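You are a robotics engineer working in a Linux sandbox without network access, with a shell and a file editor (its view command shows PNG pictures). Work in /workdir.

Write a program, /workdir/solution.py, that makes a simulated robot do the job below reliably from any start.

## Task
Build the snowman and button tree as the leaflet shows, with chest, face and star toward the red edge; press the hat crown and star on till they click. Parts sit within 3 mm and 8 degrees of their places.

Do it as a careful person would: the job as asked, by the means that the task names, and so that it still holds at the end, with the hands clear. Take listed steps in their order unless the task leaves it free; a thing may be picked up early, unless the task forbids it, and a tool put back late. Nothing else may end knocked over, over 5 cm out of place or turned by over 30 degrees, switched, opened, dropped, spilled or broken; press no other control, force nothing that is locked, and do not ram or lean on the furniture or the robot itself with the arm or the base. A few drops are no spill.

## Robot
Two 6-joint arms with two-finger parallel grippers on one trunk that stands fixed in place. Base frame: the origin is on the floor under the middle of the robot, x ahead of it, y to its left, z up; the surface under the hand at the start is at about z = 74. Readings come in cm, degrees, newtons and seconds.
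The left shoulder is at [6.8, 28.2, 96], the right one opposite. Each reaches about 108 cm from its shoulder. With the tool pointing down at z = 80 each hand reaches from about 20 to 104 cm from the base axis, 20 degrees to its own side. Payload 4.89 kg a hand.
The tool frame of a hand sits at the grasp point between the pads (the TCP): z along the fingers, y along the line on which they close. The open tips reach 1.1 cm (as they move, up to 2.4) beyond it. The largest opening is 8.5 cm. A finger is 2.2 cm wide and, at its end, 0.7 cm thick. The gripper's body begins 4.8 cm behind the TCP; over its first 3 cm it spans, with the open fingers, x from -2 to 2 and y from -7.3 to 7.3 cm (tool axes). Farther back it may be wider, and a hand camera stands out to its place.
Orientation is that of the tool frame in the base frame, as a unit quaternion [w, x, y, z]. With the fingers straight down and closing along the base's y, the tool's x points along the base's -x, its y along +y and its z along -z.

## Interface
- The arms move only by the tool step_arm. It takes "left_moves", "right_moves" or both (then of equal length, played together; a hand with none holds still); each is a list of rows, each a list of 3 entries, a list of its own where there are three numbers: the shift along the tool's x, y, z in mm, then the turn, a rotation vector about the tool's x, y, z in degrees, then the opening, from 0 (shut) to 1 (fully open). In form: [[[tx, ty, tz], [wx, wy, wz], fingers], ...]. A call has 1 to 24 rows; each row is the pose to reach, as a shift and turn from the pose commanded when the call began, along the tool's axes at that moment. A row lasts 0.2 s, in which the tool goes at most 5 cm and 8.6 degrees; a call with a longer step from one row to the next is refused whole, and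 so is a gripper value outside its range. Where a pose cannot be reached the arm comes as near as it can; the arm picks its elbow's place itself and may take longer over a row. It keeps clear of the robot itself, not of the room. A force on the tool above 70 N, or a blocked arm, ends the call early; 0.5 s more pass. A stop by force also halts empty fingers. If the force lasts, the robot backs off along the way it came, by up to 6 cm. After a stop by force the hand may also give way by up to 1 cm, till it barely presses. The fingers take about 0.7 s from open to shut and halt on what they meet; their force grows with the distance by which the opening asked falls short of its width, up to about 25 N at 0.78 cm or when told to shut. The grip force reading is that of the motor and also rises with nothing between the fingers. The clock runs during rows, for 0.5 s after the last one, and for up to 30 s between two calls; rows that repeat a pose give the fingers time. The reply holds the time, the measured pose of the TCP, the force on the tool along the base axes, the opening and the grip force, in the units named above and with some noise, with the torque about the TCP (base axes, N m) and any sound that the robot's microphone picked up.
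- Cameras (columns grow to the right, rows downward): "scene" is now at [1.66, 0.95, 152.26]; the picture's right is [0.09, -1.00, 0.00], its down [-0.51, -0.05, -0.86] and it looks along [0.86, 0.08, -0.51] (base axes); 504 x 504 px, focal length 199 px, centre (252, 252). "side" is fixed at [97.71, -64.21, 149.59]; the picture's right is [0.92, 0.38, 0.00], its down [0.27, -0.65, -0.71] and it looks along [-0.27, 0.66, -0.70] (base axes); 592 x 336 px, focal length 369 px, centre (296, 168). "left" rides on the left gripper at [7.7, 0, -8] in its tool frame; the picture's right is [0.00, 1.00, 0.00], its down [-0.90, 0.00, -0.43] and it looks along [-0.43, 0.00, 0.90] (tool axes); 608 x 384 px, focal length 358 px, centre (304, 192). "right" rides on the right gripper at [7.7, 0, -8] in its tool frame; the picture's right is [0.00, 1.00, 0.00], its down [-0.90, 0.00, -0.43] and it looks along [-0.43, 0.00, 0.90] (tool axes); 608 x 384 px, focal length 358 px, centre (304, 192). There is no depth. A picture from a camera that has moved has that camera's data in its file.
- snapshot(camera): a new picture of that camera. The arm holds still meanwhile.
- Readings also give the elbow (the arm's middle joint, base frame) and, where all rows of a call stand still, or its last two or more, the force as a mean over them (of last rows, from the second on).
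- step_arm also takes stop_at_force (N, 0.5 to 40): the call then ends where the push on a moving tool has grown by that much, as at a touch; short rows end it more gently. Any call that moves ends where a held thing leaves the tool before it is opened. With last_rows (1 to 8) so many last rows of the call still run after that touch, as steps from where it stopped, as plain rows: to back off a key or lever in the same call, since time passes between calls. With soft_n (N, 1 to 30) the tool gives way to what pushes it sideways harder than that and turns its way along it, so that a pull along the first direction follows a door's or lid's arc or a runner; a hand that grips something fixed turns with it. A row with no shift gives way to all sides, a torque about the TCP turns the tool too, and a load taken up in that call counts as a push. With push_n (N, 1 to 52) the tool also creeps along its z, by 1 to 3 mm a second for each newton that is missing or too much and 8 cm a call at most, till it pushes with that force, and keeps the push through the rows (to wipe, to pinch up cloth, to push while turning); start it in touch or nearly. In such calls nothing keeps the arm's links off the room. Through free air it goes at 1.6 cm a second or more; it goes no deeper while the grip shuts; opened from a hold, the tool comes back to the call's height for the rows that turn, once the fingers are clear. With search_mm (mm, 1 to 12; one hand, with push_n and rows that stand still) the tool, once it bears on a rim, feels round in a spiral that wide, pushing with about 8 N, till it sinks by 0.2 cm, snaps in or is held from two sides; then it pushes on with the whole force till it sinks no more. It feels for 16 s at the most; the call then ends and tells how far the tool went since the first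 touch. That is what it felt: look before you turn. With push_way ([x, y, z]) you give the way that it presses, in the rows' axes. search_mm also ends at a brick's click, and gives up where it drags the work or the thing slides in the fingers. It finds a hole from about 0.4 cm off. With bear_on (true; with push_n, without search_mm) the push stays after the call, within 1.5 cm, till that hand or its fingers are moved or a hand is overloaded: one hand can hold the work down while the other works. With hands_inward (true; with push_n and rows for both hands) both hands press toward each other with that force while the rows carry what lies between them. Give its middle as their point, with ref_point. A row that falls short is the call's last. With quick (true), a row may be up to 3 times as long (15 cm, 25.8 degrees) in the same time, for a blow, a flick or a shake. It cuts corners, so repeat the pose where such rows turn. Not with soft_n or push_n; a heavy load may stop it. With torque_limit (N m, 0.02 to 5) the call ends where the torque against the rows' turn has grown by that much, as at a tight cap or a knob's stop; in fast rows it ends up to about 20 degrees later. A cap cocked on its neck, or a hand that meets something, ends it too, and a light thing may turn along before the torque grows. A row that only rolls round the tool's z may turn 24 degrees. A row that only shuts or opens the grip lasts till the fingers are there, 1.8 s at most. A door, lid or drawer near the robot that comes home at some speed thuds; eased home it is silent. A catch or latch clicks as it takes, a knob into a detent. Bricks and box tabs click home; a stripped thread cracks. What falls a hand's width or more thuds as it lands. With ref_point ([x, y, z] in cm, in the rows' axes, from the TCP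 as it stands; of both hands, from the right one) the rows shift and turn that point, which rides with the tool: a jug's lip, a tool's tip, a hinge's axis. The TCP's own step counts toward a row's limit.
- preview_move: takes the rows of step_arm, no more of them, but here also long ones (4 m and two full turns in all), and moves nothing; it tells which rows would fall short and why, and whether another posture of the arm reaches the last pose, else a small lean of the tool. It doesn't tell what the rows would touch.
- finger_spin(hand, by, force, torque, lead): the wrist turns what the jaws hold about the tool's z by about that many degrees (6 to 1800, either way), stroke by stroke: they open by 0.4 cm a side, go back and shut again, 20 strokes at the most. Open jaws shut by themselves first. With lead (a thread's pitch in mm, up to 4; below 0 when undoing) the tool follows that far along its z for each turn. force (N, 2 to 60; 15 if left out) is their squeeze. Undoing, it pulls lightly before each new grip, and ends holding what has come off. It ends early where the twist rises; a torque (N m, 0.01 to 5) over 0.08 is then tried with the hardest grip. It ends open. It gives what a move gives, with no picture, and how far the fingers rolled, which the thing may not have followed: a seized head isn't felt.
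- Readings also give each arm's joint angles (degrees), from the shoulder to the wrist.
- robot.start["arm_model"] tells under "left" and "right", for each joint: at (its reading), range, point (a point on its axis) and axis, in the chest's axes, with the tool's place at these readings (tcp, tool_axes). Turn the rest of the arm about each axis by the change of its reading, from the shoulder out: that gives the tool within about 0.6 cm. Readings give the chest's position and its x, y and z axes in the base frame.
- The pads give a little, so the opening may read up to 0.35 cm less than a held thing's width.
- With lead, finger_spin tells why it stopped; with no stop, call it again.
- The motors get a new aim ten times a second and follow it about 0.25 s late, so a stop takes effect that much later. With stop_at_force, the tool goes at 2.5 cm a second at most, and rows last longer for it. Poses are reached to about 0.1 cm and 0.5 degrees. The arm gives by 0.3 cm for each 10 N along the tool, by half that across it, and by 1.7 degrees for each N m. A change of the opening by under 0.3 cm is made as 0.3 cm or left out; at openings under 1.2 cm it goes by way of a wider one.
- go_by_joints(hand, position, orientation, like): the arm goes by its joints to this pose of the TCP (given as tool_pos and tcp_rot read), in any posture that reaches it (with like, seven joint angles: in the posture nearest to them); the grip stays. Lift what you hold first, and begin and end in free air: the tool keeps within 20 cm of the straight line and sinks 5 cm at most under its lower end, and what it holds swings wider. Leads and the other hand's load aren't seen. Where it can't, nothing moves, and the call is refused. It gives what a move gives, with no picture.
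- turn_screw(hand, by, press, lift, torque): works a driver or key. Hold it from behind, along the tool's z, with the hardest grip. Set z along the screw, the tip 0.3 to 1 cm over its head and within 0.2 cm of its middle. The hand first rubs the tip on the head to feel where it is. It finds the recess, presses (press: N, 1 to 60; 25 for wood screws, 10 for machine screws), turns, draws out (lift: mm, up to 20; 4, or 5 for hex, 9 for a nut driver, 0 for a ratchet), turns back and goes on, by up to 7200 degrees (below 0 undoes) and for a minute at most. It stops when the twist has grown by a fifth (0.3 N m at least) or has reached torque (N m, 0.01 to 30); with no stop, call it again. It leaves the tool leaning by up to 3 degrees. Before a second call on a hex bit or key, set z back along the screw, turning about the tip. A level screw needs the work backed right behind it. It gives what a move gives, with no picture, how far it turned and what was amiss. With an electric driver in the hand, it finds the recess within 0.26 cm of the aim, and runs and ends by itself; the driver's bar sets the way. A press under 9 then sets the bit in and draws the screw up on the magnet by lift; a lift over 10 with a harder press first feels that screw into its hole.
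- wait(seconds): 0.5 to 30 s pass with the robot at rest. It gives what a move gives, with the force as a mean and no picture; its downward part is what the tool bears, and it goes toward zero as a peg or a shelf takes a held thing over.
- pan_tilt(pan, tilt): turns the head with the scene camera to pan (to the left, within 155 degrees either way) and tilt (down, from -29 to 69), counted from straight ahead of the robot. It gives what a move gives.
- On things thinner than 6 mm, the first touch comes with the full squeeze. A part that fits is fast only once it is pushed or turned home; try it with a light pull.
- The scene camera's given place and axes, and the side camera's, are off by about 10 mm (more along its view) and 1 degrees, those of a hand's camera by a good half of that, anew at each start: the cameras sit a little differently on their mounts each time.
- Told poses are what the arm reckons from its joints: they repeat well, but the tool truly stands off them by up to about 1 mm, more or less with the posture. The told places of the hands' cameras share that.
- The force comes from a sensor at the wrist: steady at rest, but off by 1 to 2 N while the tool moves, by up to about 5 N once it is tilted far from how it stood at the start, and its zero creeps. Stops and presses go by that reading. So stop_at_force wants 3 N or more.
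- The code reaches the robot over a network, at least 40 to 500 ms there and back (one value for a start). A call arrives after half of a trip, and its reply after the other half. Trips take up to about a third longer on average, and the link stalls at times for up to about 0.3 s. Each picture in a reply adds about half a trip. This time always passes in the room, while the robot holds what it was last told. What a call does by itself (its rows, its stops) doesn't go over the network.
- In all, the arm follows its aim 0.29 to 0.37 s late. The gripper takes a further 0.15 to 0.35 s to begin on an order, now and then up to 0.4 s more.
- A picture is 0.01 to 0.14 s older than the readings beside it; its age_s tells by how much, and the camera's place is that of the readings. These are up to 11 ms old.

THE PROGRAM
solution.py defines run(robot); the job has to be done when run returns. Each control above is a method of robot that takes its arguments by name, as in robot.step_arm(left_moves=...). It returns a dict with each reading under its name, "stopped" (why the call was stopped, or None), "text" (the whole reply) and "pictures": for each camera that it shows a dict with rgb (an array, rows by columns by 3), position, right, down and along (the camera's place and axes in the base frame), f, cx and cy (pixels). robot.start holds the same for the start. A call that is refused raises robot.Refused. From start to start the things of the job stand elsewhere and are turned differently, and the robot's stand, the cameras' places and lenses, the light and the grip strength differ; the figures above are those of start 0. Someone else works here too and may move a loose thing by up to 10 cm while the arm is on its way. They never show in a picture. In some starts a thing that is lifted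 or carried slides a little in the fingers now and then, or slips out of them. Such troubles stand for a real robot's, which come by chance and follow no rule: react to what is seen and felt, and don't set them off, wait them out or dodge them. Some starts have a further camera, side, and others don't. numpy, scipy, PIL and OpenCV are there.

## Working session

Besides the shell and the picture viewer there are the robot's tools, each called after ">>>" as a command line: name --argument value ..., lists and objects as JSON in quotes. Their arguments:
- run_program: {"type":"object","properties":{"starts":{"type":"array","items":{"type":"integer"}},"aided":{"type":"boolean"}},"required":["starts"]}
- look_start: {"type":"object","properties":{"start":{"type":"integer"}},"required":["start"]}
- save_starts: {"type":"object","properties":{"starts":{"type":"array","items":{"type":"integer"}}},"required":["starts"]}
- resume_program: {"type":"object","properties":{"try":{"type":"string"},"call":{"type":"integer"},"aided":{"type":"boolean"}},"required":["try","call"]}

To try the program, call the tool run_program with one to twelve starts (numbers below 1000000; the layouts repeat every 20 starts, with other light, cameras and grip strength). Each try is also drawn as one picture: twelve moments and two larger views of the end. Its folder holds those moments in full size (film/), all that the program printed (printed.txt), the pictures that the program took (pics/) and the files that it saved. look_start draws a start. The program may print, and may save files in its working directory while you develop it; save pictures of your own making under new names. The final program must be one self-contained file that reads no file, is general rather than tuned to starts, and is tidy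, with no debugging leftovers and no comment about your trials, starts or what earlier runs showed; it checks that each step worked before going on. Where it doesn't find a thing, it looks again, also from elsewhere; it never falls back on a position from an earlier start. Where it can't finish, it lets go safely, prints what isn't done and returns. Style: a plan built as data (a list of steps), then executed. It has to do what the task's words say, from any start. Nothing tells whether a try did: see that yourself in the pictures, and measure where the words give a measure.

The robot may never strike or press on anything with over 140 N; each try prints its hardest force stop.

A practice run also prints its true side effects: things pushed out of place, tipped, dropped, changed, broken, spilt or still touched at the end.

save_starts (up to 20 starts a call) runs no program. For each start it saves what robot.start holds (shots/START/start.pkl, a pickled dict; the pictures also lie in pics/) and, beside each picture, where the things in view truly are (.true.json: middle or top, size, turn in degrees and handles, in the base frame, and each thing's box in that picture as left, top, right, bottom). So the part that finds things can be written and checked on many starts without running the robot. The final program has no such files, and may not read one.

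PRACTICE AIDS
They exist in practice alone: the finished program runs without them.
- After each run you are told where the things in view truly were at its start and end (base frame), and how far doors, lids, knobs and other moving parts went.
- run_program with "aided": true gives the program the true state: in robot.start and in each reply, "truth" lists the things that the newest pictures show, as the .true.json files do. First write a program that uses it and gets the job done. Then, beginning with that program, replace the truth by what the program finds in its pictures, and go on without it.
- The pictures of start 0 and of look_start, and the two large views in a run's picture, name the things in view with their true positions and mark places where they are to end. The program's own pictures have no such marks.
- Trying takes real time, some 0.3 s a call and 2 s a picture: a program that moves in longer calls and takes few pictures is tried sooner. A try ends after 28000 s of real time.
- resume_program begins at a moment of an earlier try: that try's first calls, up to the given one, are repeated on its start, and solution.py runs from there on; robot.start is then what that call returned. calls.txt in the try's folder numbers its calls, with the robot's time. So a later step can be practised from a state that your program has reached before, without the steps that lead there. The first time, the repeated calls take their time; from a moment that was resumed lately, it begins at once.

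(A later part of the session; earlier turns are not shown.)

View /workdir/v/level_041.png

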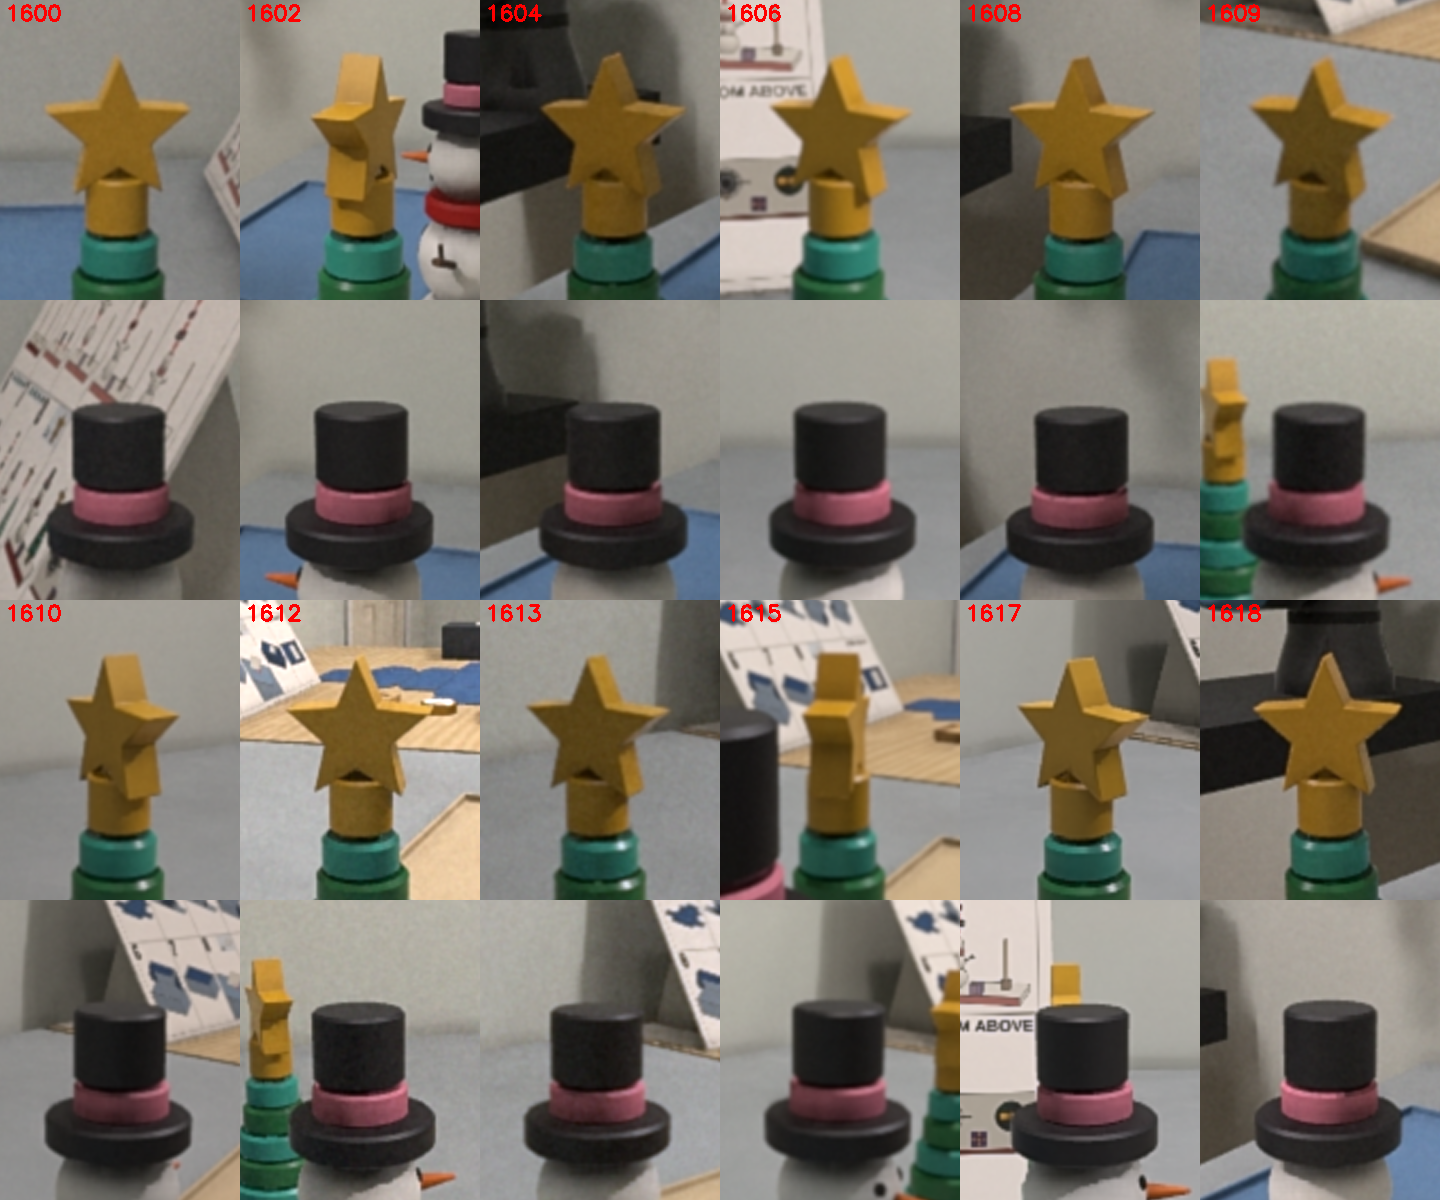

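View /workdir/runs/041_start1600/film.png

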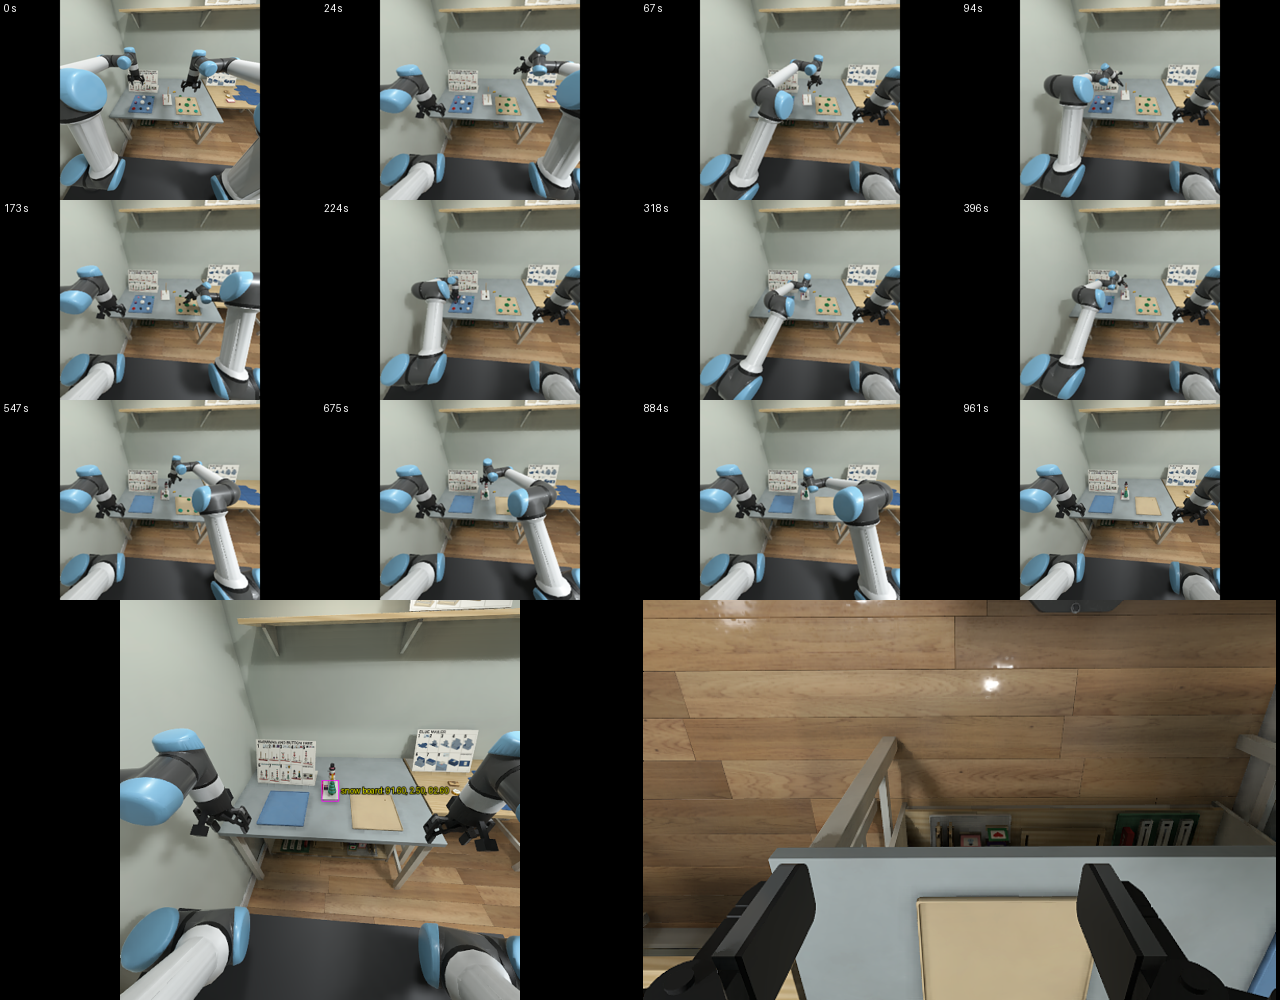

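>>> run_program --starts '[1701,1702,1703,1705,1706,1707,1708,1711,1714,1716,1717,1719]'

```text
start 1701: the program ran to its end; ended at 814 s after 362 calls; force stops 0; side effects: none; picture: runs/042_start1701/film.png
truly, at the start (base frame, cm): snow board middle [58.7, -1.5, 82.6], turned -84.0 degrees; large snowball middle [54.3, 24.9, 76.7], turned -88.0 degrees; snowman chest middle [63.5, 25.2, 76.3], turned -88.0 degrees; scarf ring middle [44.8, 33.1, 75.0], turned -88.0 degrees; snowman head middle [44.8, 16.1, 76.0], turned -88.0 degrees; hat brim middle [54.6, 16.4, 74.9], turned -88.0 degrees; hat band middle [63.2, 33.7, 74.9], turned -88.0 degrees; tree trunk middle [54.5, -20.7, 75.6], turned -90.0 degrees; widest green tree button middle [54.5, -29.2, 75.0], turned -90.0 degrees; widest teal tree button middle [45.3, -20.7, 75.0], turned -90.0 degrees; large green tree button middle [71.4, -18.2, 74.5], turned 125.0 degrees; large teal tree button middle [45.3, -37.7, 75.0], turned -90.0 degrees; medium green tree button middle [83.7, -24.7, 74.5], turned 6.0 degrees; medium teal tree button middle [54.5, -37.7, 75.0], turned -90.0 degrees; small green tree button middle [45.3, -29.2, 75.0], turned -90.0 degrees; small teal tree button middle [63.8, 16.7, 75.0], turned -88.0 degrees
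truly, at the end (base frame, cm): snow board middle [58.8, -1.3, 82.6], turned -83.0 degrees; large snowball middle [59.3, 4.4, 78.2], turned -111.0 degrees; snowman chest middle [59.4, 4.4, 82.2], turned -83.0 degrees; scarf ring middle [59.3, 4.4, 84.6], turned -141.0 degrees; snowman head middle [58.7, 4.4, 86.6], turned -82.0 degrees; hat brim middle [59.3, 4.4, 88.5], turned -94.0 degrees; hat band middle [59.3, 4.4, 89.4], turned -111.0 degrees; tree trunk middle [60.6, -6.7, 77.1], turned -73.0 degrees; widest green tree button middle [60.7, -6.7, 78.7], turned -64.0 degrees; widest teal tree button middle [60.7, -6.7, 79.8], turned -82.0 degrees; large green tree button middle [60.7, -6.7, 80.9], turned 151.0 degrees; large teal tree button middle [60.7, -6.7, 82.0], turned -74.0 degrees; medium green tree button middle [60.7, -6.7, 83.1], turned 3.0 degrees; medium teal tree button middle [60.7, -6.7, 84.2], turned -53.0 degrees; small green tree button middle [60.7, -6.8, 85.3], turned -62.0 degrees; small teal tree button middle [60.7, -6.7, 86.4], turned -132.0 degrees
The snowman and the tree are built.

start 1702: the program ran to its end; ended at 712 s after 373 calls; force stops 0; side effects: none; picture: runs/042_start1702/film.png
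truly, at the start (base frame, cm): snow board middle [75.8, -3.5, 82.6], turned -97.0 degrees; large snowball middle [69.9, 23.7, 76.7], turned -91.0 degrees; snowman chest middle [79.1, 23.5, 76.3], turned -91.0 degrees; scarf ring middle [60.9, 32.3, 75.0], turned -91.0 degrees; snowman head middle [60.0, 15.3, 76.0], turned -91.0 degrees; hat brim middle [69.8, 15.2, 74.9], turned -91.0 degrees; hat band middle [79.3, 32.0, 74.9], turned -91.0 degrees; tree trunk middle [68.8, -21.7, 75.6], turned -88.0 degrees; widest green tree button middle [69.0, -30.2, 75.0], turned -88.0 degrees; widest teal tree button middle [59.6, -22.0, 75.0], turned -88.0 degrees; large green tree button middle [86.6, -39.5, 74.5], turned -97.0 degrees; large teal tree button middle [60.1, -39.0, 75.0], turned -88.0 degrees; medium green tree button middle [89.7, -14.3, 74.5], turned -40.0 degrees; medium teal tree button middle [69.3, -38.7, 75.0], turned -88.0 degrees; small green tree button middle [59.9, -30.5, 75.0], turned -88.0 degrees; small teal tree button middle [82.7, 15.8, 75.0], turned 121.0 degrees
truly, at the end (base frame, cm): snow board middle [76.0, -3.5, 82.6], turned -96.0 degrees; large snowball middle [77.8, 2.0, 78.2], turned -106.0 degrees; snowman chest middle [77.9, 1.9, 82.2], turned -96.0 degrees; scarf ring middle [77.9, 2.0, 84.6], turned -150.0 degrees; snowman head middle [77.2, 2.0, 86.6], turned -96.0 degrees; hat brim middle [77.9, 2.0, 88.5], turned -121.0 degrees; hat band middle [77.9, 2.0, 89.4], turned -117.0 degrees; tree trunk middle [76.6, -9.1, 77.1], turned -95.0 degrees; widest green tree button middle [76.6, -9.2, 78.7], turned -74.0 degrees; widest teal tree button middle [76.6, -9.2, 79.8], turned -105.0 degrees; large green tree button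 middle [76.6, -9.2, 80.9], turned -62.0 degrees; large teal tree button middle [76.6, -9.1, 82.0], turned -75.0 degrees; medium green tree button middle [76.6, -9.1, 83.1], turned -17.0 degrees; medium teal tree button middle [76.5, -9.1, 84.2], turned -74.0 degrees; small green tree button middle [76.6, -9.1, 85.3], turned -95.0 degrees; small teal tree button middle [76.6, -9.1, 86.4], turned 104.0 degrees
The snowman and the tree are built.

start 1703: the program ran to its end; ended at 748 s after 371 calls; force stops 0; side effects: none; picture: runs/042_start1703/film.png
truly, at the start (base frame, cm): snow board middle [73.9, 2.5, 82.6], turned 133.0 degrees; large snowball middle [74.2, 31.0, 76.7], turned -90.0 degrees; snowman chest middle [83.4, 31.0, 76.3], turned -90.0 degrees; scarf ring middle [65.0, 39.5, 75.0], turned -90.0 degrees; snowman head middle [64.3, 22.5, 76.0], turned -90.0 degrees; hat brim middle [74.1, 22.5, 74.9], turned -90.0 degrees; hat band middle [83.4, 39.5, 74.9], turned -90.0 degrees; tree trunk middle [73.2, -18.8, 75.6], turned -98.0 degrees; widest green tree button middle [72.0, -27.2, 75.0], turned -98.0 degrees; widest teal tree button middle [64.0, -17.6, 75.0], turned -98.0 degrees; large green tree button middle [102.7, -22.3, 74.5], turned -46.0 degrees; large teal tree button middle [61.8, -34.4, 75.0], turned -98.0 degrees; medium green tree button middle [94.7, -9.1, 74.5], turned 176.0 degrees; medium teal tree button middle [70.9, -35.7, 75.0], turned -98.0 degrees; small green tree button middle [62.9, -26.0, 75.0], turned -98.0 degrees; small teal tree button middle [88.8, 14.8, 74.5], turned 113.0 degrees
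truly, at the end (base frame, cm): snow board middle [74.1, 2.2, 82.6], turned 137.0 degrees; large snowball middle [77.5, -2.5, 78.2], turned -74.0 degrees; snowman chest middle [77.4, -2.5, 82.2], turned 136.0 degrees; scarf ring middle [77.4, -2.5, 84.6], turned -156.0 degrees; snowman head middle [77.9, -2.0, 86.6], turned 136.0 degrees; hat brim middle [77.4, -2.5, 88.5], turned -125.0 degrees; hat band middle [77.4, -2.5, 89.4], turned -140.0 degrees; tree trunk middle [69.2, 5.1, 77.1], turned -62.0 degrees; widest green tree button middle [69.2, 5.0, 78.7], turned -70.0 degrees; widest teal tree button middle [69.2, 5.1, 79.8], turned -81.0 degrees; large green tree button middle [69.2, 5.1, 80.9], turned -68.0 degrees; large teal tree button middle [69.2, 5.0, 82.0], turned -41.0 degrees; medium green tree button middle [69.2, 5.1, 83.1], turned 153.0 degrees; medium teal tree button middle [69.2, 5.1, 84.2], turned -50.0 degrees; small green tree button middle [69.2, 5.1, 85.3], turned -51.0 degrees; small teal tree button middle [69.2, 5.0, 86.4], turned 81.0 degrees
The snowman and the tree are built.

start 1705: the program ran to its end; ended at 672 s after 367 calls; force stops 0; side effects: none; picture: runs/042_start1705/film.png
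truly, at the start (base frame, cm): snow board middle [62.4, 3.4, 82.6], turned -51.0 degrees; large snowball middle [64.3, 32.0, 76.7], turned -93.0 degrees; snowman chest middle [74.4, 31.1, 76.3], turned -56.0 degrees; scarf ring middle [55.5, 40.9, 75.0], turned -93.0 degrees; snowman head middle [54.0, 24.0, 76.0], turned -93.0 degrees; hat brim middle [63.9, 23.5, 74.9], turned -93.0 degrees; hat band middle [73.9, 40.0, 74.9], turned -93.0 degrees; tree trunk middle [64.5, -15.7, 75.6], turned -90.0 degrees; widest green tree button middle [64.5, -24.2, 75.0], turned -90.0 degrees; widest teal tree button middle [55.3, -15.7, 75.0], turned -90.0 degrees; large green tree button middle [74.6, -23.1, 75.0], turned 173.0 degrees; large teal tree button middle [55.3, -32.7, 75.0], turned -90.0 degrees; medium green tree button middle [85.3, -22.1, 74.5], turned 144.0 degrees; medium teal tree button middle [64.5, -32.7, 75.0], turned -90.0 degrees; small green tree button middle [55.3, -24.2, 75.0], turned -90.0 degrees; small teal tree button middle [73.1, 23.1, 75.0], turned -93.0 degrees
truly, at the end (base frame, cm): snow board middle [62.3, 3.5, 82.6], turned -51.0 degrees; large snowball middle [59.7, 8.6, 78.2], turned -84.0 degrees; snowman chest middle [59.8, 8.6, 82.2], turned -51.0 degrees; scarf ring middle [59.8, 8.7, 84.6], turned -102.0 degrees; snowman head middle [59.2, 8.1, 86.6], turned -50.0 degrees; hat brim middle [59.8, 8.6, 88.5], turned -103.0 degrees; hat band middle [59.8, 8.6, 89.4], turned -108.0 degrees; tree trunk middle [66.8, 0.0, 77.1], turned -73.0 degrees; widest green tree button middle [66.8, 0.0, 78.7], turned -71.0 degrees; widest teal tree button middle [66.8, -0.1, 79.8], turned -91.0 degrees; large green tree button middle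 [66.8, 0.0, 80.9], turned -178.0 degrees; large teal tree button middle [66.8, -0.1, 82.0], turned -70.0 degrees; medium green tree button middle [66.8, 0.0, 83.1], turned 174.0 degrees; medium teal tree button middle [66.8, 0.0, 84.2], turned -70.0 degrees; small green tree button middle [66.8, 0.0, 85.3], turned -88.0 degrees; small teal tree button middle [66.7, -0.1, 86.4], turned -115.0 degrees
large teal button: the large teal button is no longer under the fingers; trying again
The snowman and the tree are built.

start 1706: the program ran to its end; ended at 748 s after 392 calls; force stops 0; side effects: none; picture: runs/042_start1706/film.png
truly, at the start (base frame, cm): snow board middle [59.5, 3.4, 82.6], turned 63.0 degrees; large snowball middle [59.5, 29.8, 76.7], turned -90.0 degrees; snowman chest middle [68.7, 29.8, 76.3], turned -90.0 degrees; scarf ring middle [50.3, 38.3, 75.0], turned -90.0 degrees; snowman head middle [49.7, 21.3, 76.0], turned -90.0 degrees; hat brim middle [59.5, 21.3, 74.9], turned -90.0 degrees; hat band middle [69.8, 39.6, 74.9], turned 40.0 degrees; tree trunk middle [59.2, -16.3, 75.6], turned -92.0 degrees; widest green tree button middle [59.0, -24.8, 75.0], turned -92.0 degrees; widest teal tree button middle [50.0, -16.0, 75.0], turned -92.0 degrees; large green tree button middle [76.2, -16.7, 74.5], turned -81.0 degrees; large teal tree button middle [49.5, -33.0, 75.0], turned -92.0 degrees; medium green tree button middle [68.1, -25.1, 75.0], turned -92.0 degrees; medium teal tree button middle [58.7, -33.3, 75.0], turned -92.0 degrees; small green tree button middle [49.8, -24.5, 75.0], turned -92.0 degrees; small teal tree button middle [72.4, 19.4, 75.0], turned -161.0 degrees
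truly, at the end (base frame, cm): snow board middle [65.1, 2.1, 82.6], turned 64.0 degrees; large snowball middle [61.6, -2.4, 78.2], turned -133.0 degrees; snowman chest middle [61.6, -2.4, 82.2], turned 64.0 degrees; scarf ring middle [61.6, -2.4, 84.6], turned -157.0 degrees; snowman head middle [62.1, -2.6, 86.6], turned 65.0 degrees; hat brim middle [61.5, -2.4, 88.5], turned -95.0 degrees; hat band middle [61.6, -2.5, 89.4], turned 4.0 degrees; tree trunk middle [66.4, 7.7, 77.1], turned -86.0 degrees; widest green tree button middle [66.4, 7.7, 78.7], turned -58.0 degrees; widest teal tree button middle [66.4, 7.7, 79.8], turned -68.0 degrees; large green tree button middle [66.5, 7.7, 80.9], turned -57.0 degrees; large teal tree button middle [66.4, 7.6, 82.0], turned -27.0 degrees; medium green tree button middle [66.4, 7.7, 83.1], turned -57.0 degrees; medium teal tree button middle [66.4, 7.6, 84.2], turned -38.0 degrees; small green tree button middle [66.4, 7.6, 85.3], turned -37.0 degrees; small teal tree button middle [66.4, 7.7, 86.4], turned -164.0 degrees
The snowman and the tree are built.

start 1707: the program ran to its end; ended at 742 s after 378 calls; force stops 0; side effects: none; picture: runs/042_start1707/film.png
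truly, at the start (base frame, cm): snow board middle [66.6, 2.1, 82.6], turned -91.0 degrees; large snowball middle [59.4, 30.3, 76.7], turned -96.0 degrees; snowman chest middle [68.5, 29.3, 76.3], turned -96.0 degrees; scarf ring middle [51.1, 39.8, 75.0], turned -96.0 degrees; snowman head middle [48.7, 22.9, 76.0], turned -96.0 degrees; hat brim middle [58.5, 21.9, 74.9], turned -96.0 degrees; hat band middle [71.2, 37.0, 74.9], turned 172.0 degrees; tree trunk middle [59.5, -15.7, 75.6], turned -90.0 degrees; widest green tree button middle [59.5, -24.2, 75.0], turned -90.0 degrees; widest teal tree button middle [50.3, -15.7, 75.0], turned -90.0 degrees; large green tree button middle [84.8, -13.7, 74.5], turned -34.0 degrees; large teal tree button middle [50.3, -32.7, 75.0], turned -90.0 degrees; medium green tree button middle [68.1, -26.7, 75.0], turned 92.0 degrees; medium teal tree button middle [59.5, -32.7, 75.0], turned -90.0 degrees; small green tree button middle [50.3, -24.2, 75.0], turned -90.0 degrees; small teal tree button middle [68.3, 19.1, 75.0], turned 25.0 degrees
truly, at the end (base frame, cm): snow board middle [66.7, 2.1, 82.6], turned -92.0 degrees; large snowball middle [68.0, 7.7, 78.2], turned -119.0 degrees; snowman chest middle [68.1, 7.7, 82.2], turned -92.0 degrees; scarf ring middle [68.1, 7.7, 84.6], turned -148.0 degrees; snowman head middle [67.5, 7.7, 86.6], turned -91.0 degrees; hat brim middle [68.1, 7.6, 88.5], turned -109.0 degrees; hat band middle [68.1, 7.6, 89.4], turned 141.0 degrees; tree trunk middle [67.8, -3.5, 77.1], turned -91.0 degrees; widest green tree button middle [67.8, -3.5, 78.7], turned -82.0 degrees; widest teal tree button middle [67.8, -3.6, 79.8], turned -103.0 degrees; large green tree button middle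 [67.8, -3.5, 80.9], turned -6.0 degrees; large teal tree button middle [67.8, -3.5, 82.0], turned -83.0 degrees; medium green tree button middle [67.8, -3.6, 83.1], turned 112.0 degrees; medium teal tree button middle [67.8, -3.5, 84.2], turned -91.0 degrees; small green tree button middle [67.8, -3.6, 85.3], turned -101.0 degrees; small teal tree button middle [67.8, -3.6, 86.4], turned 13.0 degrees
head: the head is no longer under the fingers; trying again
The snowman and the tree are built.

start 1708: the program ran to its end; ended at 1360 s after 646 calls; force stops 0; side effects: none; picture: runs/042_start1708/film.png
truly, at the start (base frame, cm): snow board middle [53.1, -0.9, 82.6], turned 177.0 degrees; large snowball middle [54.0, 23.4, 76.7], turned -83.0 degrees; snowman chest middle [64.2, 21.2, 76.3], turned -1.0 degrees; scarf ring middle [43.9, 30.7, 75.0], turned -83.0 degrees; snowman head middle [45.3, 13.7, 76.0], turned -83.0 degrees; hat brim middle [55.1, 14.9, 74.9], turned -83.0 degrees; hat band middle [63.8, 31.4, 74.9], turned 103.0 degrees; tree trunk middle [54.5, -20.7, 75.6], turned -90.0 degrees; widest green tree button middle [54.5, -29.2, 75.0], turned -90.0 degrees; widest teal tree button middle [45.3, -20.7, 75.0], turned -90.0 degrees; large green tree button middle [64.5, -26.3, 75.0], turned 25.0 degrees; large teal tree button middle [45.3, -37.7, 75.0], turned -90.0 degrees; medium green tree button middle [75.8, -20.6, 74.5], turned -11.0 degrees; medium teal tree button middle [54.5, -37.7, 75.0], turned -90.0 degrees; small green tree button middle [45.3, -29.2, 75.0], turned -90.0 degrees; small teal tree button middle [64.9, 14.4, 75.0], turned 88.0 degrees
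truly, at the end (base frame, cm): snow board middle [53.3, -1.0, 82.6], turned 177.0 degrees; large snowball middle [58.8, -2.5, 78.2], turned -95.0 degrees; snowman chest middle [58.8, -2.4, 82.2], turned 174.0 degrees; scarf ring middle [58.8, -2.5, 84.6], turned -127.0 degrees; snowman head middle [58.9, -1.8, 86.6], turned 178.0 degrees; hat brim middle [58.8, -2.5, 88.5], turned -96.0 degrees; hat band middle [58.8, -2.5, 89.4], turned 79.0 degrees; tree trunk middle [47.7, -2.0, 77.1], turned -54.0 degrees; widest green tree button middle [47.7, -1.9, 78.7], turned -102.0 degrees; widest teal tree button middle [47.7, -2.0, 79.8], turned -62.0 degrees; large green tree button middle [47.6, -1.9, 80.9], turned 33.0 degrees; large teal tree button middle [47.6, -2.0, 82.0], turned -84.0 degrees; medium green tree button middle [47.6, -2.0, 83.1], turned -33.0 degrees; medium teal tree button middle [47.7, -1.9, 84.2], turned -82.0 degrees; small green tree button middle [47.7, -2.0, 85.3], turned -61.0 degrees; small teal tree button middle [47.6, -1.9, 86.4], turned 47.0 degrees
hat band: the hat band is no longer under the fingers; trying again
star: the star slipped out of the fingers; trying again
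star: the star did not go down its post; trying again
star: the star did not go down its post; trying again
star: the star did not go down its post; trying again
star: the star did not go down its post; trying again
star: the star did not go down its post; trying again
star: the star did not go down its post; trying again
star: the star is no longer under the fingers; trying again
Stopped because the star is nowhere to be seen. Not in place: star.

start 1711: the program ran to its end; ended at 816 s after 433 calls; force stops 0; side effects: none; picture: runs/042_start1711/film.png
truly, at the start (base frame, cm): snow board middle [72.9, 3.9, 82.6], turned -161.0 degrees; large snowball middle [69.2, 30.1, 76.7], turned -87.0 degrees; snowman chest middle [79.8, 30.5, 76.3], turned -87.0 degrees; scarf ring middle [59.6, 38.1, 75.0], turned -87.0 degrees; snowman head middle [59.9, 21.1, 76.0], turned -87.0 degrees; hat brim middle [69.7, 21.6, 74.9], turned -87.0 degrees; hat band middle [78.0, 39.1, 74.9], turned -87.0 degrees; tree trunk middle [69.5, -15.7, 75.6], turned -90.0 degrees; widest green tree button middle [69.5, -24.2, 75.0], turned -90.0 degrees; widest teal tree button middle [60.3, -15.7, 75.0], turned -90.0 degrees; large green tree button middle [92.5, -15.0, 74.5], turned 82.0 degrees; large teal tree button middle [60.3, -32.7, 75.0], turned -90.0 degrees; medium green tree button middle [81.0, -14.0, 75.0], turned 126.0 degrees; medium teal tree button middle [69.5, -32.7, 75.0], turned -90.0 degrees; small green tree button middle [60.3, -24.2, 75.0], turned -90.0 degrees; small teal tree button middle [80.1, 20.1, 75.0], turned 147.0 degrees
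truly, at the end (base frame, cm): snow board middle [74.9, 3.6, 82.6], turned -159.0 degrees; large snowball middle [80.6, 4.6, 78.2], turned -102.0 degrees; snowman chest middle [80.5, 4.6, 82.2], turned -155.0 degrees; scarf ring middle [80.5, 4.5, 84.6], turned -135.0 degrees; snowman head middle [80.3, 5.2, 86.6], turned -159.0 degrees; hat brim middle [80.5, 4.5, 88.5], turned -113.0 degrees; hat band middle [80.5, 4.5, 89.4], turned -125.0 degrees; tree trunk middle [70.1, 0.6, 77.1], turned -69.0 degrees; widest green tree button middle [70.1, 0.5, 78.7], turned -70.0 degrees; widest teal tree button middle [70.1, 0.5, 79.8], turned -88.0 degrees; large green tree button middle [70.2, 0.5, 80.9], turned 122.0 degrees; large teal tree button middle [70.2, 0.6, 82.0], turned -80.0 degrees; medium green tree button middle [70.2, 0.5, 83.1], turned 147.0 degrees; medium teal tree button middle [70.1, 0.5, 84.2], turned -70.0 degrees; small green tree button middle [70.2, 0.5, 85.3], turned -88.0 degrees; small teal tree button middle [70.1, 0.5, 86.4], turned 134.0 degrees
gift: the gift did not go down its post; trying again
snowball: the snowball cannot be placed in this grip; trying again
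snowball: the snowball cannot be placed in this grip; trying again
The snowman and the tree are built.

start 1714: the program ran to its end; ended at 820 s after 389 calls; force stops 0; side effects: none; picture: runs/042_start1714/film.png
truly, at the start (base frame, cm): snow board middle [55.7, -1.2, 82.6], turned 25.0 degrees; large snowball middle [55.5, 23.9, 76.7], turned -91.0 degrees; snowman chest middle [64.7, 23.8, 76.3], turned -91.0 degrees; scarf ring middle [46.4, 32.5, 75.0], turned -91.0 degrees; snowman head middle [45.6, 15.5, 76.0], turned -91.0 degrees; hat brim middle [55.4, 15.4, 74.9], turned -91.0 degrees; hat band middle [64.8, 32.3, 74.9], turned -91.0 degrees; tree trunk middle [53.2, -19.9, 75.6], turned -94.0 degrees; widest green tree button middle [52.6, -28.4, 75.0], turned -94.0 degrees; widest teal tree button middle [44.0, -19.3, 75.0], turned -94.0 degrees; large green tree button middle [76.9, -14.3, 74.5], turned 7.0 degrees; large teal tree button middle [42.9, -36.3, 75.0], turned -94.0 degrees; medium green tree button middle [64.1, -39.4, 75.0], turned -5.0 degrees; medium teal tree button middle [52.1, -36.9, 75.0], turned -94.0 degrees; small green tree button middle [43.5, -27.8, 75.0], turned -94.0 degrees; small teal tree button middle [67.9, 12.5, 75.0], turned -62.0 degrees
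truly, at the end (base frame, cm): snow board middle [61.0, -5.1, 82.6], turned 24.0 degrees; large snowball middle [55.4, -6.1, 78.2], turned -124.0 degrees; snowman chest middle [55.4, -6.2, 82.2], turned 23.0 degrees; scarf ring middle [55.4, -6.2, 84.6], turned -168.0 degrees; snowman head middle [55.6, -6.8, 86.6], turned 21.0 degrees; hat brim middle [55.4, -6.2, 88.5], turned -106.0 degrees; hat band middle [55.4, -6.2, 89.4], turned -137.0 degrees; tree trunk middle [65.7, -1.7, 77.1], turned -88.0 degrees; widest green tree button middle [65.7, -1.7, 78.7], turned -90.0 degrees; widest teal tree button middle [65.6, -1.7, 79.8], turned -110.0 degrees; large green tree button middle [65.7, -1.7, 80.9], turned 30.0 degrees; large teal tree button middle [65.7, -1.7, 82.0], turned -90.0 degrees; medium green tree button middle [65.7, -1.7, 83.1], turned -26.0 degrees; medium teal tree button middle [65.6, -1.7, 84.2], turned -90.0 degrees; small green tree button middle [65.6, -1.7, 85.3], turned -110.0 degrees; small teal tree button middle [65.7, -1.8, 86.4], turned -98.0 degrees
The snowman and the tree are built.

start 1716: the program ran to its end; ended at 811 s after 388 calls; force stops 0; side effects: none; picture: runs/042_start1716/film.png
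truly, at the start (base frame, cm): snow board middle [55.1, 8.5, 82.6], turned 27.0 degrees; large snowball middle [54.1, 35.2, 76.7], turned -91.0 degrees; snowman chest middle [63.3, 35.0, 76.3], turned -91.0 degrees; scarf ring middle [45.1, 43.9, 75.0], turned -91.0 degrees; snowman head middle [44.0, 26.9, 76.0], turned -91.0 degrees; hat brim middle [53.9, 26.7, 74.9], turned -91.0 degrees; hat band middle [63.5, 43.5, 74.9], turned -91.0 degrees; tree trunk middle [50.6, -12.9, 75.6], turned -87.0 degrees; widest green tree button middle [51.1, -21.4, 75.0], turned -87.0 degrees; widest teal tree button middle [41.4, -13.5, 75.0], turned -87.0 degrees; large green tree button middle [75.3, -20.5, 74.5], turned -89.0 degrees; large teal tree button middle [42.5, -30.5, 75.0], turned -87.0 degrees; medium green tree button middle [75.5, -6.3, 74.5], turned -29.0 degrees; medium teal tree button middle [51.6, -29.9, 75.0], turned -87.0 degrees; small green tree button middle [41.9, -22.0, 75.0], turned -87.0 degrees; small teal tree button middle [63.1, 26.5, 75.0], turned -91.0 degrees
truly, at the end (base frame, cm): snow board middle [54.9, 8.6, 82.6], turned 29.0 degrees; large snowball middle [49.4, 6.9, 78.2], turned -105.0 degrees; snowman chest middle [49.4, 6.9, 82.2], turned 28.0 degrees; scarf ring middle [49.4, 6.9, 84.6], turned -91.0 degrees; snowman head middle [49.7, 6.4, 86.6], turned 28.0 degrees; hat brim middle [49.4, 6.9, 88.5], turned -113.0 degrees; hat band middle [49.4, 6.9, 89.4], turned -152.0 degrees; tree trunk middle [59.1, 12.2, 77.1], turned -47.0 degrees; widest green tree button middle [59.2, 12.3, 78.7], turned -77.0 degrees; widest teal tree button middle [59.1, 12.3, 79.8], turned -98.0 degrees; large green tree button middle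 [59.1, 12.3, 80.9], turned -70.0 degrees; large teal tree button middle [59.1, 12.3, 82.0], turned -99.0 degrees; medium green tree button middle [59.2, 12.3, 83.1], turned -11.0 degrees; medium teal tree button middle [59.1, 12.3, 84.2], turned -78.0 degrees; small green tree button middle [59.2, 12.2, 85.3], turned -97.0 degrees; small teal tree button middle [59.2, 12.3, 86.4], turned -102.0 degrees
star: the star slipped out of the fingers; trying again
The snowman and the tree are built.

start 1717: the program ran to its end; ended at 737 s after 371 calls; force stops 0; side effects: none; picture: runs/042_start1717/film.png
truly, at the start (base frame, cm): snow board middle [67.6, 2.4, 82.6], turned 1.0 degrees; large snowball middle [64.6, 30.6, 76.7], turned -93.0 degrees; snowman chest middle [75.1, 27.4, 76.3], turned -1.0 degrees; scarf ring middle [55.8, 39.5, 75.0], turned -93.0 degrees; snowman head middle [54.3, 22.6, 76.0], turned -93.0 degrees; hat brim middle [64.2, 22.1, 74.9], turned -93.0 degrees; hat band middle [76.6, 35.8, 74.9], turned 74.0 degrees; tree trunk middle [61.8, -16.9, 75.6], turned -84.0 degrees; widest green tree button middle [62.6, -25.4, 75.0], turned -84.0 degrees; widest teal tree button middle [52.6, -17.8, 75.0], turned -84.0 degrees; large green tree button middle [73.0, -18.0, 75.0], turned -44.0 degrees; large teal tree button middle [54.3, -34.7, 75.0], turned -84.0 degrees; medium green tree button middle [88.7, -11.7, 74.5], turned 125.0 degrees; medium teal tree button middle [63.5, -33.8, 75.0], turned -84.0 degrees; small green tree button middle [53.5, -26.3, 75.0], turned -84.0 degrees; small teal tree button middle [73.3, 21.7, 75.0], turned -93.0 degrees
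truly, at the end (base frame, cm): snow board middle [67.7, 2.2, 82.6], turned 2.0 degrees; large snowball middle [62.1, 3.3, 78.2], turned -88.0 degrees; snowman chest middle [62.0, 3.2, 82.2], turned 2.0 degrees; scarf ring middle [62.1, 3.2, 84.6], turned -140.0 degrees; snowman head middle [62.1, 2.5, 86.6], turned 2.0 degrees; hat brim middle [62.1, 3.2, 88.5], turned -110.0 degrees; hat band middle [62.0, 3.2, 89.4], turned 36.0 degrees; tree trunk middle [73.2, 3.5, 77.1], turned -93.0 degrees; widest green tree button middle [73.1, 3.6, 78.7], turned -92.0 degrees; widest teal tree button middle [73.2, 3.6, 79.8], turned -102.0 degrees; large green tree button middle [73.2, 3.6, 80.9], turned -32.0 degrees; large teal tree button middle [73.2, 3.7, 82.0], turned -72.0 degrees; medium green tree button middle [73.2, 3.6, 83.1], turned 156.0 degrees; medium teal tree button middle [73.2, 3.6, 84.2], turned -92.0 degrees; small green tree button middle [73.2, 3.6, 85.3], turned -102.0 degrees; small teal tree button middle [73.2, 3.6, 86.4], turned -112.0 degrees
The snowman and the tree are built.

start 1719: the program ran to its end; ended at 732 s after 378 calls; force stops 0; side effects: none; picture: runs/042_start1719/film.png
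truly, at the start (base frame, cm): snow board middle [72.6, -1.0, 82.6], turned -9.0 degrees; large snowball middle [69.5, 24.8, 76.7], turned -90.0 degrees; snowman chest middle [78.7, 24.8, 76.3], turned -90.0 degrees; scarf ring middle [60.3, 33.3, 75.0], turned -90.0 degrees; snowman head middle [59.6, 16.3, 76.0], turned -90.0 degrees; hat brim middle [69.5, 16.3, 74.9], turned -90.0 degrees; hat band middle [78.7, 33.3, 74.9], turned -90.0 degrees; tree trunk middle [68.6, -23.9, 75.6], turned -94.0 degrees; widest green tree button middle [67.9, -32.4, 75.0], turned -94.0 degrees; widest teal tree button middle [59.4, -23.2, 75.0], turned -94.0 degrees; large green tree button middle [77.8, -24.6, 75.0], turned -94.0 degrees; large teal tree button middle [58.1, -40.1, 75.0], turned -94.0 degrees; medium green tree button middle [86.4, -31.6, 74.5], turned -37.0 degrees; medium teal tree button middle [67.3, -40.8, 75.0], turned -94.0 degrees; small green tree button middle [58.8, -31.7, 75.0], turned -94.0 degrees; small teal tree button middle [77.8, 15.0, 75.0], turned 87.0 degrees
truly, at the end (base frame, cm): snow board middle [72.7, -1.2, 82.6], turned -8.0 degrees; large snowball middle [67.3, 0.7, 78.2], turned -121.0 degrees; snowman chest middle [67.4, 0.8, 82.2], turned -9.0 degrees; scarf ring middle [67.4, 0.7, 84.6], turned -158.0 degrees; snowman head middle [67.3, 0.1, 86.6], turned -9.0 degrees; hat brim middle [67.4, 0.7, 88.5], turned -108.0 degrees; hat band middle [67.4, 0.8, 89.4], turned -124.0 degrees; tree trunk middle [78.4, -0.9, 77.1], turned -102.0 degrees; widest green tree button middle [78.4, -0.9, 78.7], turned -93.0 degrees; widest teal tree button middle [78.5, -0.9, 79.8], turned -123.0 degrees; large green tree button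 middle [78.4, -0.9, 80.9], turned -103.0 degrees; large teal tree button middle [78.5, -0.8, 82.0], turned -113.0 degrees; medium green tree button middle [78.5, -0.8, 83.1], turned 4.0 degrees; medium teal tree button middle [78.4, -0.8, 84.2], turned -83.0 degrees; small green tree button middle [78.4, -0.9, 85.3], turned -113.0 degrees; small teal tree button middle [78.4, -0.9, 86.4], turned 87.0 degrees
The snowman and the tree are built.
```

```bash
cd /workdir && md5sum solution.py final_039.py runs/042_start1701/solution.py
```

```text
ba25eac181fac5b34b76bfd99f8aa57d  solution.py
ba25eac181fac5b34b76bfd99f8aa57d  final_039.py
ba25eac181fac5b34b76bfd99f8aa57d  runs/042_start1701/solution.py
```

```bash
cd /workdir && python - <<'EOF'
import glob,cv2,numpy as np
F=[f for f in sorted(glob.glob('runs/042_start1708/pics/*.png')) if int(f.split('/')[-1].split('_')[0])>=385]
print(len(F),[f.split('/')[-1] for f in F])
def sheet(F,out,cols=6,w=304,h=192):
    ims=[]
    for f,t in F:
        im=cv2.resize(cv2.imread(f),(w,h),interpolation=cv2.INTER_AREA);cv2.putText(im,t,(4,16),0,.55,(0,0,255),2);ims.append(im)
    ims+=[np.zeros_like(ims[0])]*(-len(ims)%cols)
    cv2.imwrite(out,np.vstack([np.hstack(ims[i:i+cols]) for i in range(0,len(ims),cols)]))
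sheet([(f,f.split('/')[-1][:-4]) for f in F[:48]],'v/f1708.png')
E=[]
for r in sorted(glob.glob('runs/042_*')):
    E.append((sorted(glob.glob(r+'/pics/*.png'))[-1],r[-4:]))
sheet(E,'v/end042.png',4,456,288)
EOF
```

```text
76 ['388_right.png', '392_right.png', '397_right.png', '399_right.png', '402_right.png', '410_right.png', '413_right.png', '416_right.png', '418_right.png', '420_right.png', '425_right.png', '445_right.png', '470_right.png', '472_right.png', '474_right.png', '479_right.png', '499_right.png', '524_right.png', '527_right.png', '530_right.png', '535_right.png', '555_right.png', '580_right.png', '582_right.png', '584_right.png', '587_right.png', '589_right.png', '592_right.png', '595_right.png', '597_right.png', '599_right.png', '601_right.png', '603_right.png', '606_right.png', '609_right.png', '611_right.png', '613_right.png', '615_right.png', '617_right.png', '619_right.png', '621_right.png', '625_right.png', '628_right.png', '630_right.png', '632_right.png', '634_right.png', '636_right.png', '638_right.png', '640_right.png', '643_right.png', '646_right.png', '648_right.png', '650_right.png', '653_right.png', '655_right.png', '657_right.png', '659_right.png', '662_left.png', '664_left.png', '666_left.png', '668_left.png', '670_left.png', '673_right.png', '675_right.png', '677_right.png', '679_right.png', '681_right.png', '683_right.png', '685_right.png', '689_left.png', '691_left.png', '693_left.png', '695_left.png', '698_left.png', '700_left.png', '703_left.png']
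```

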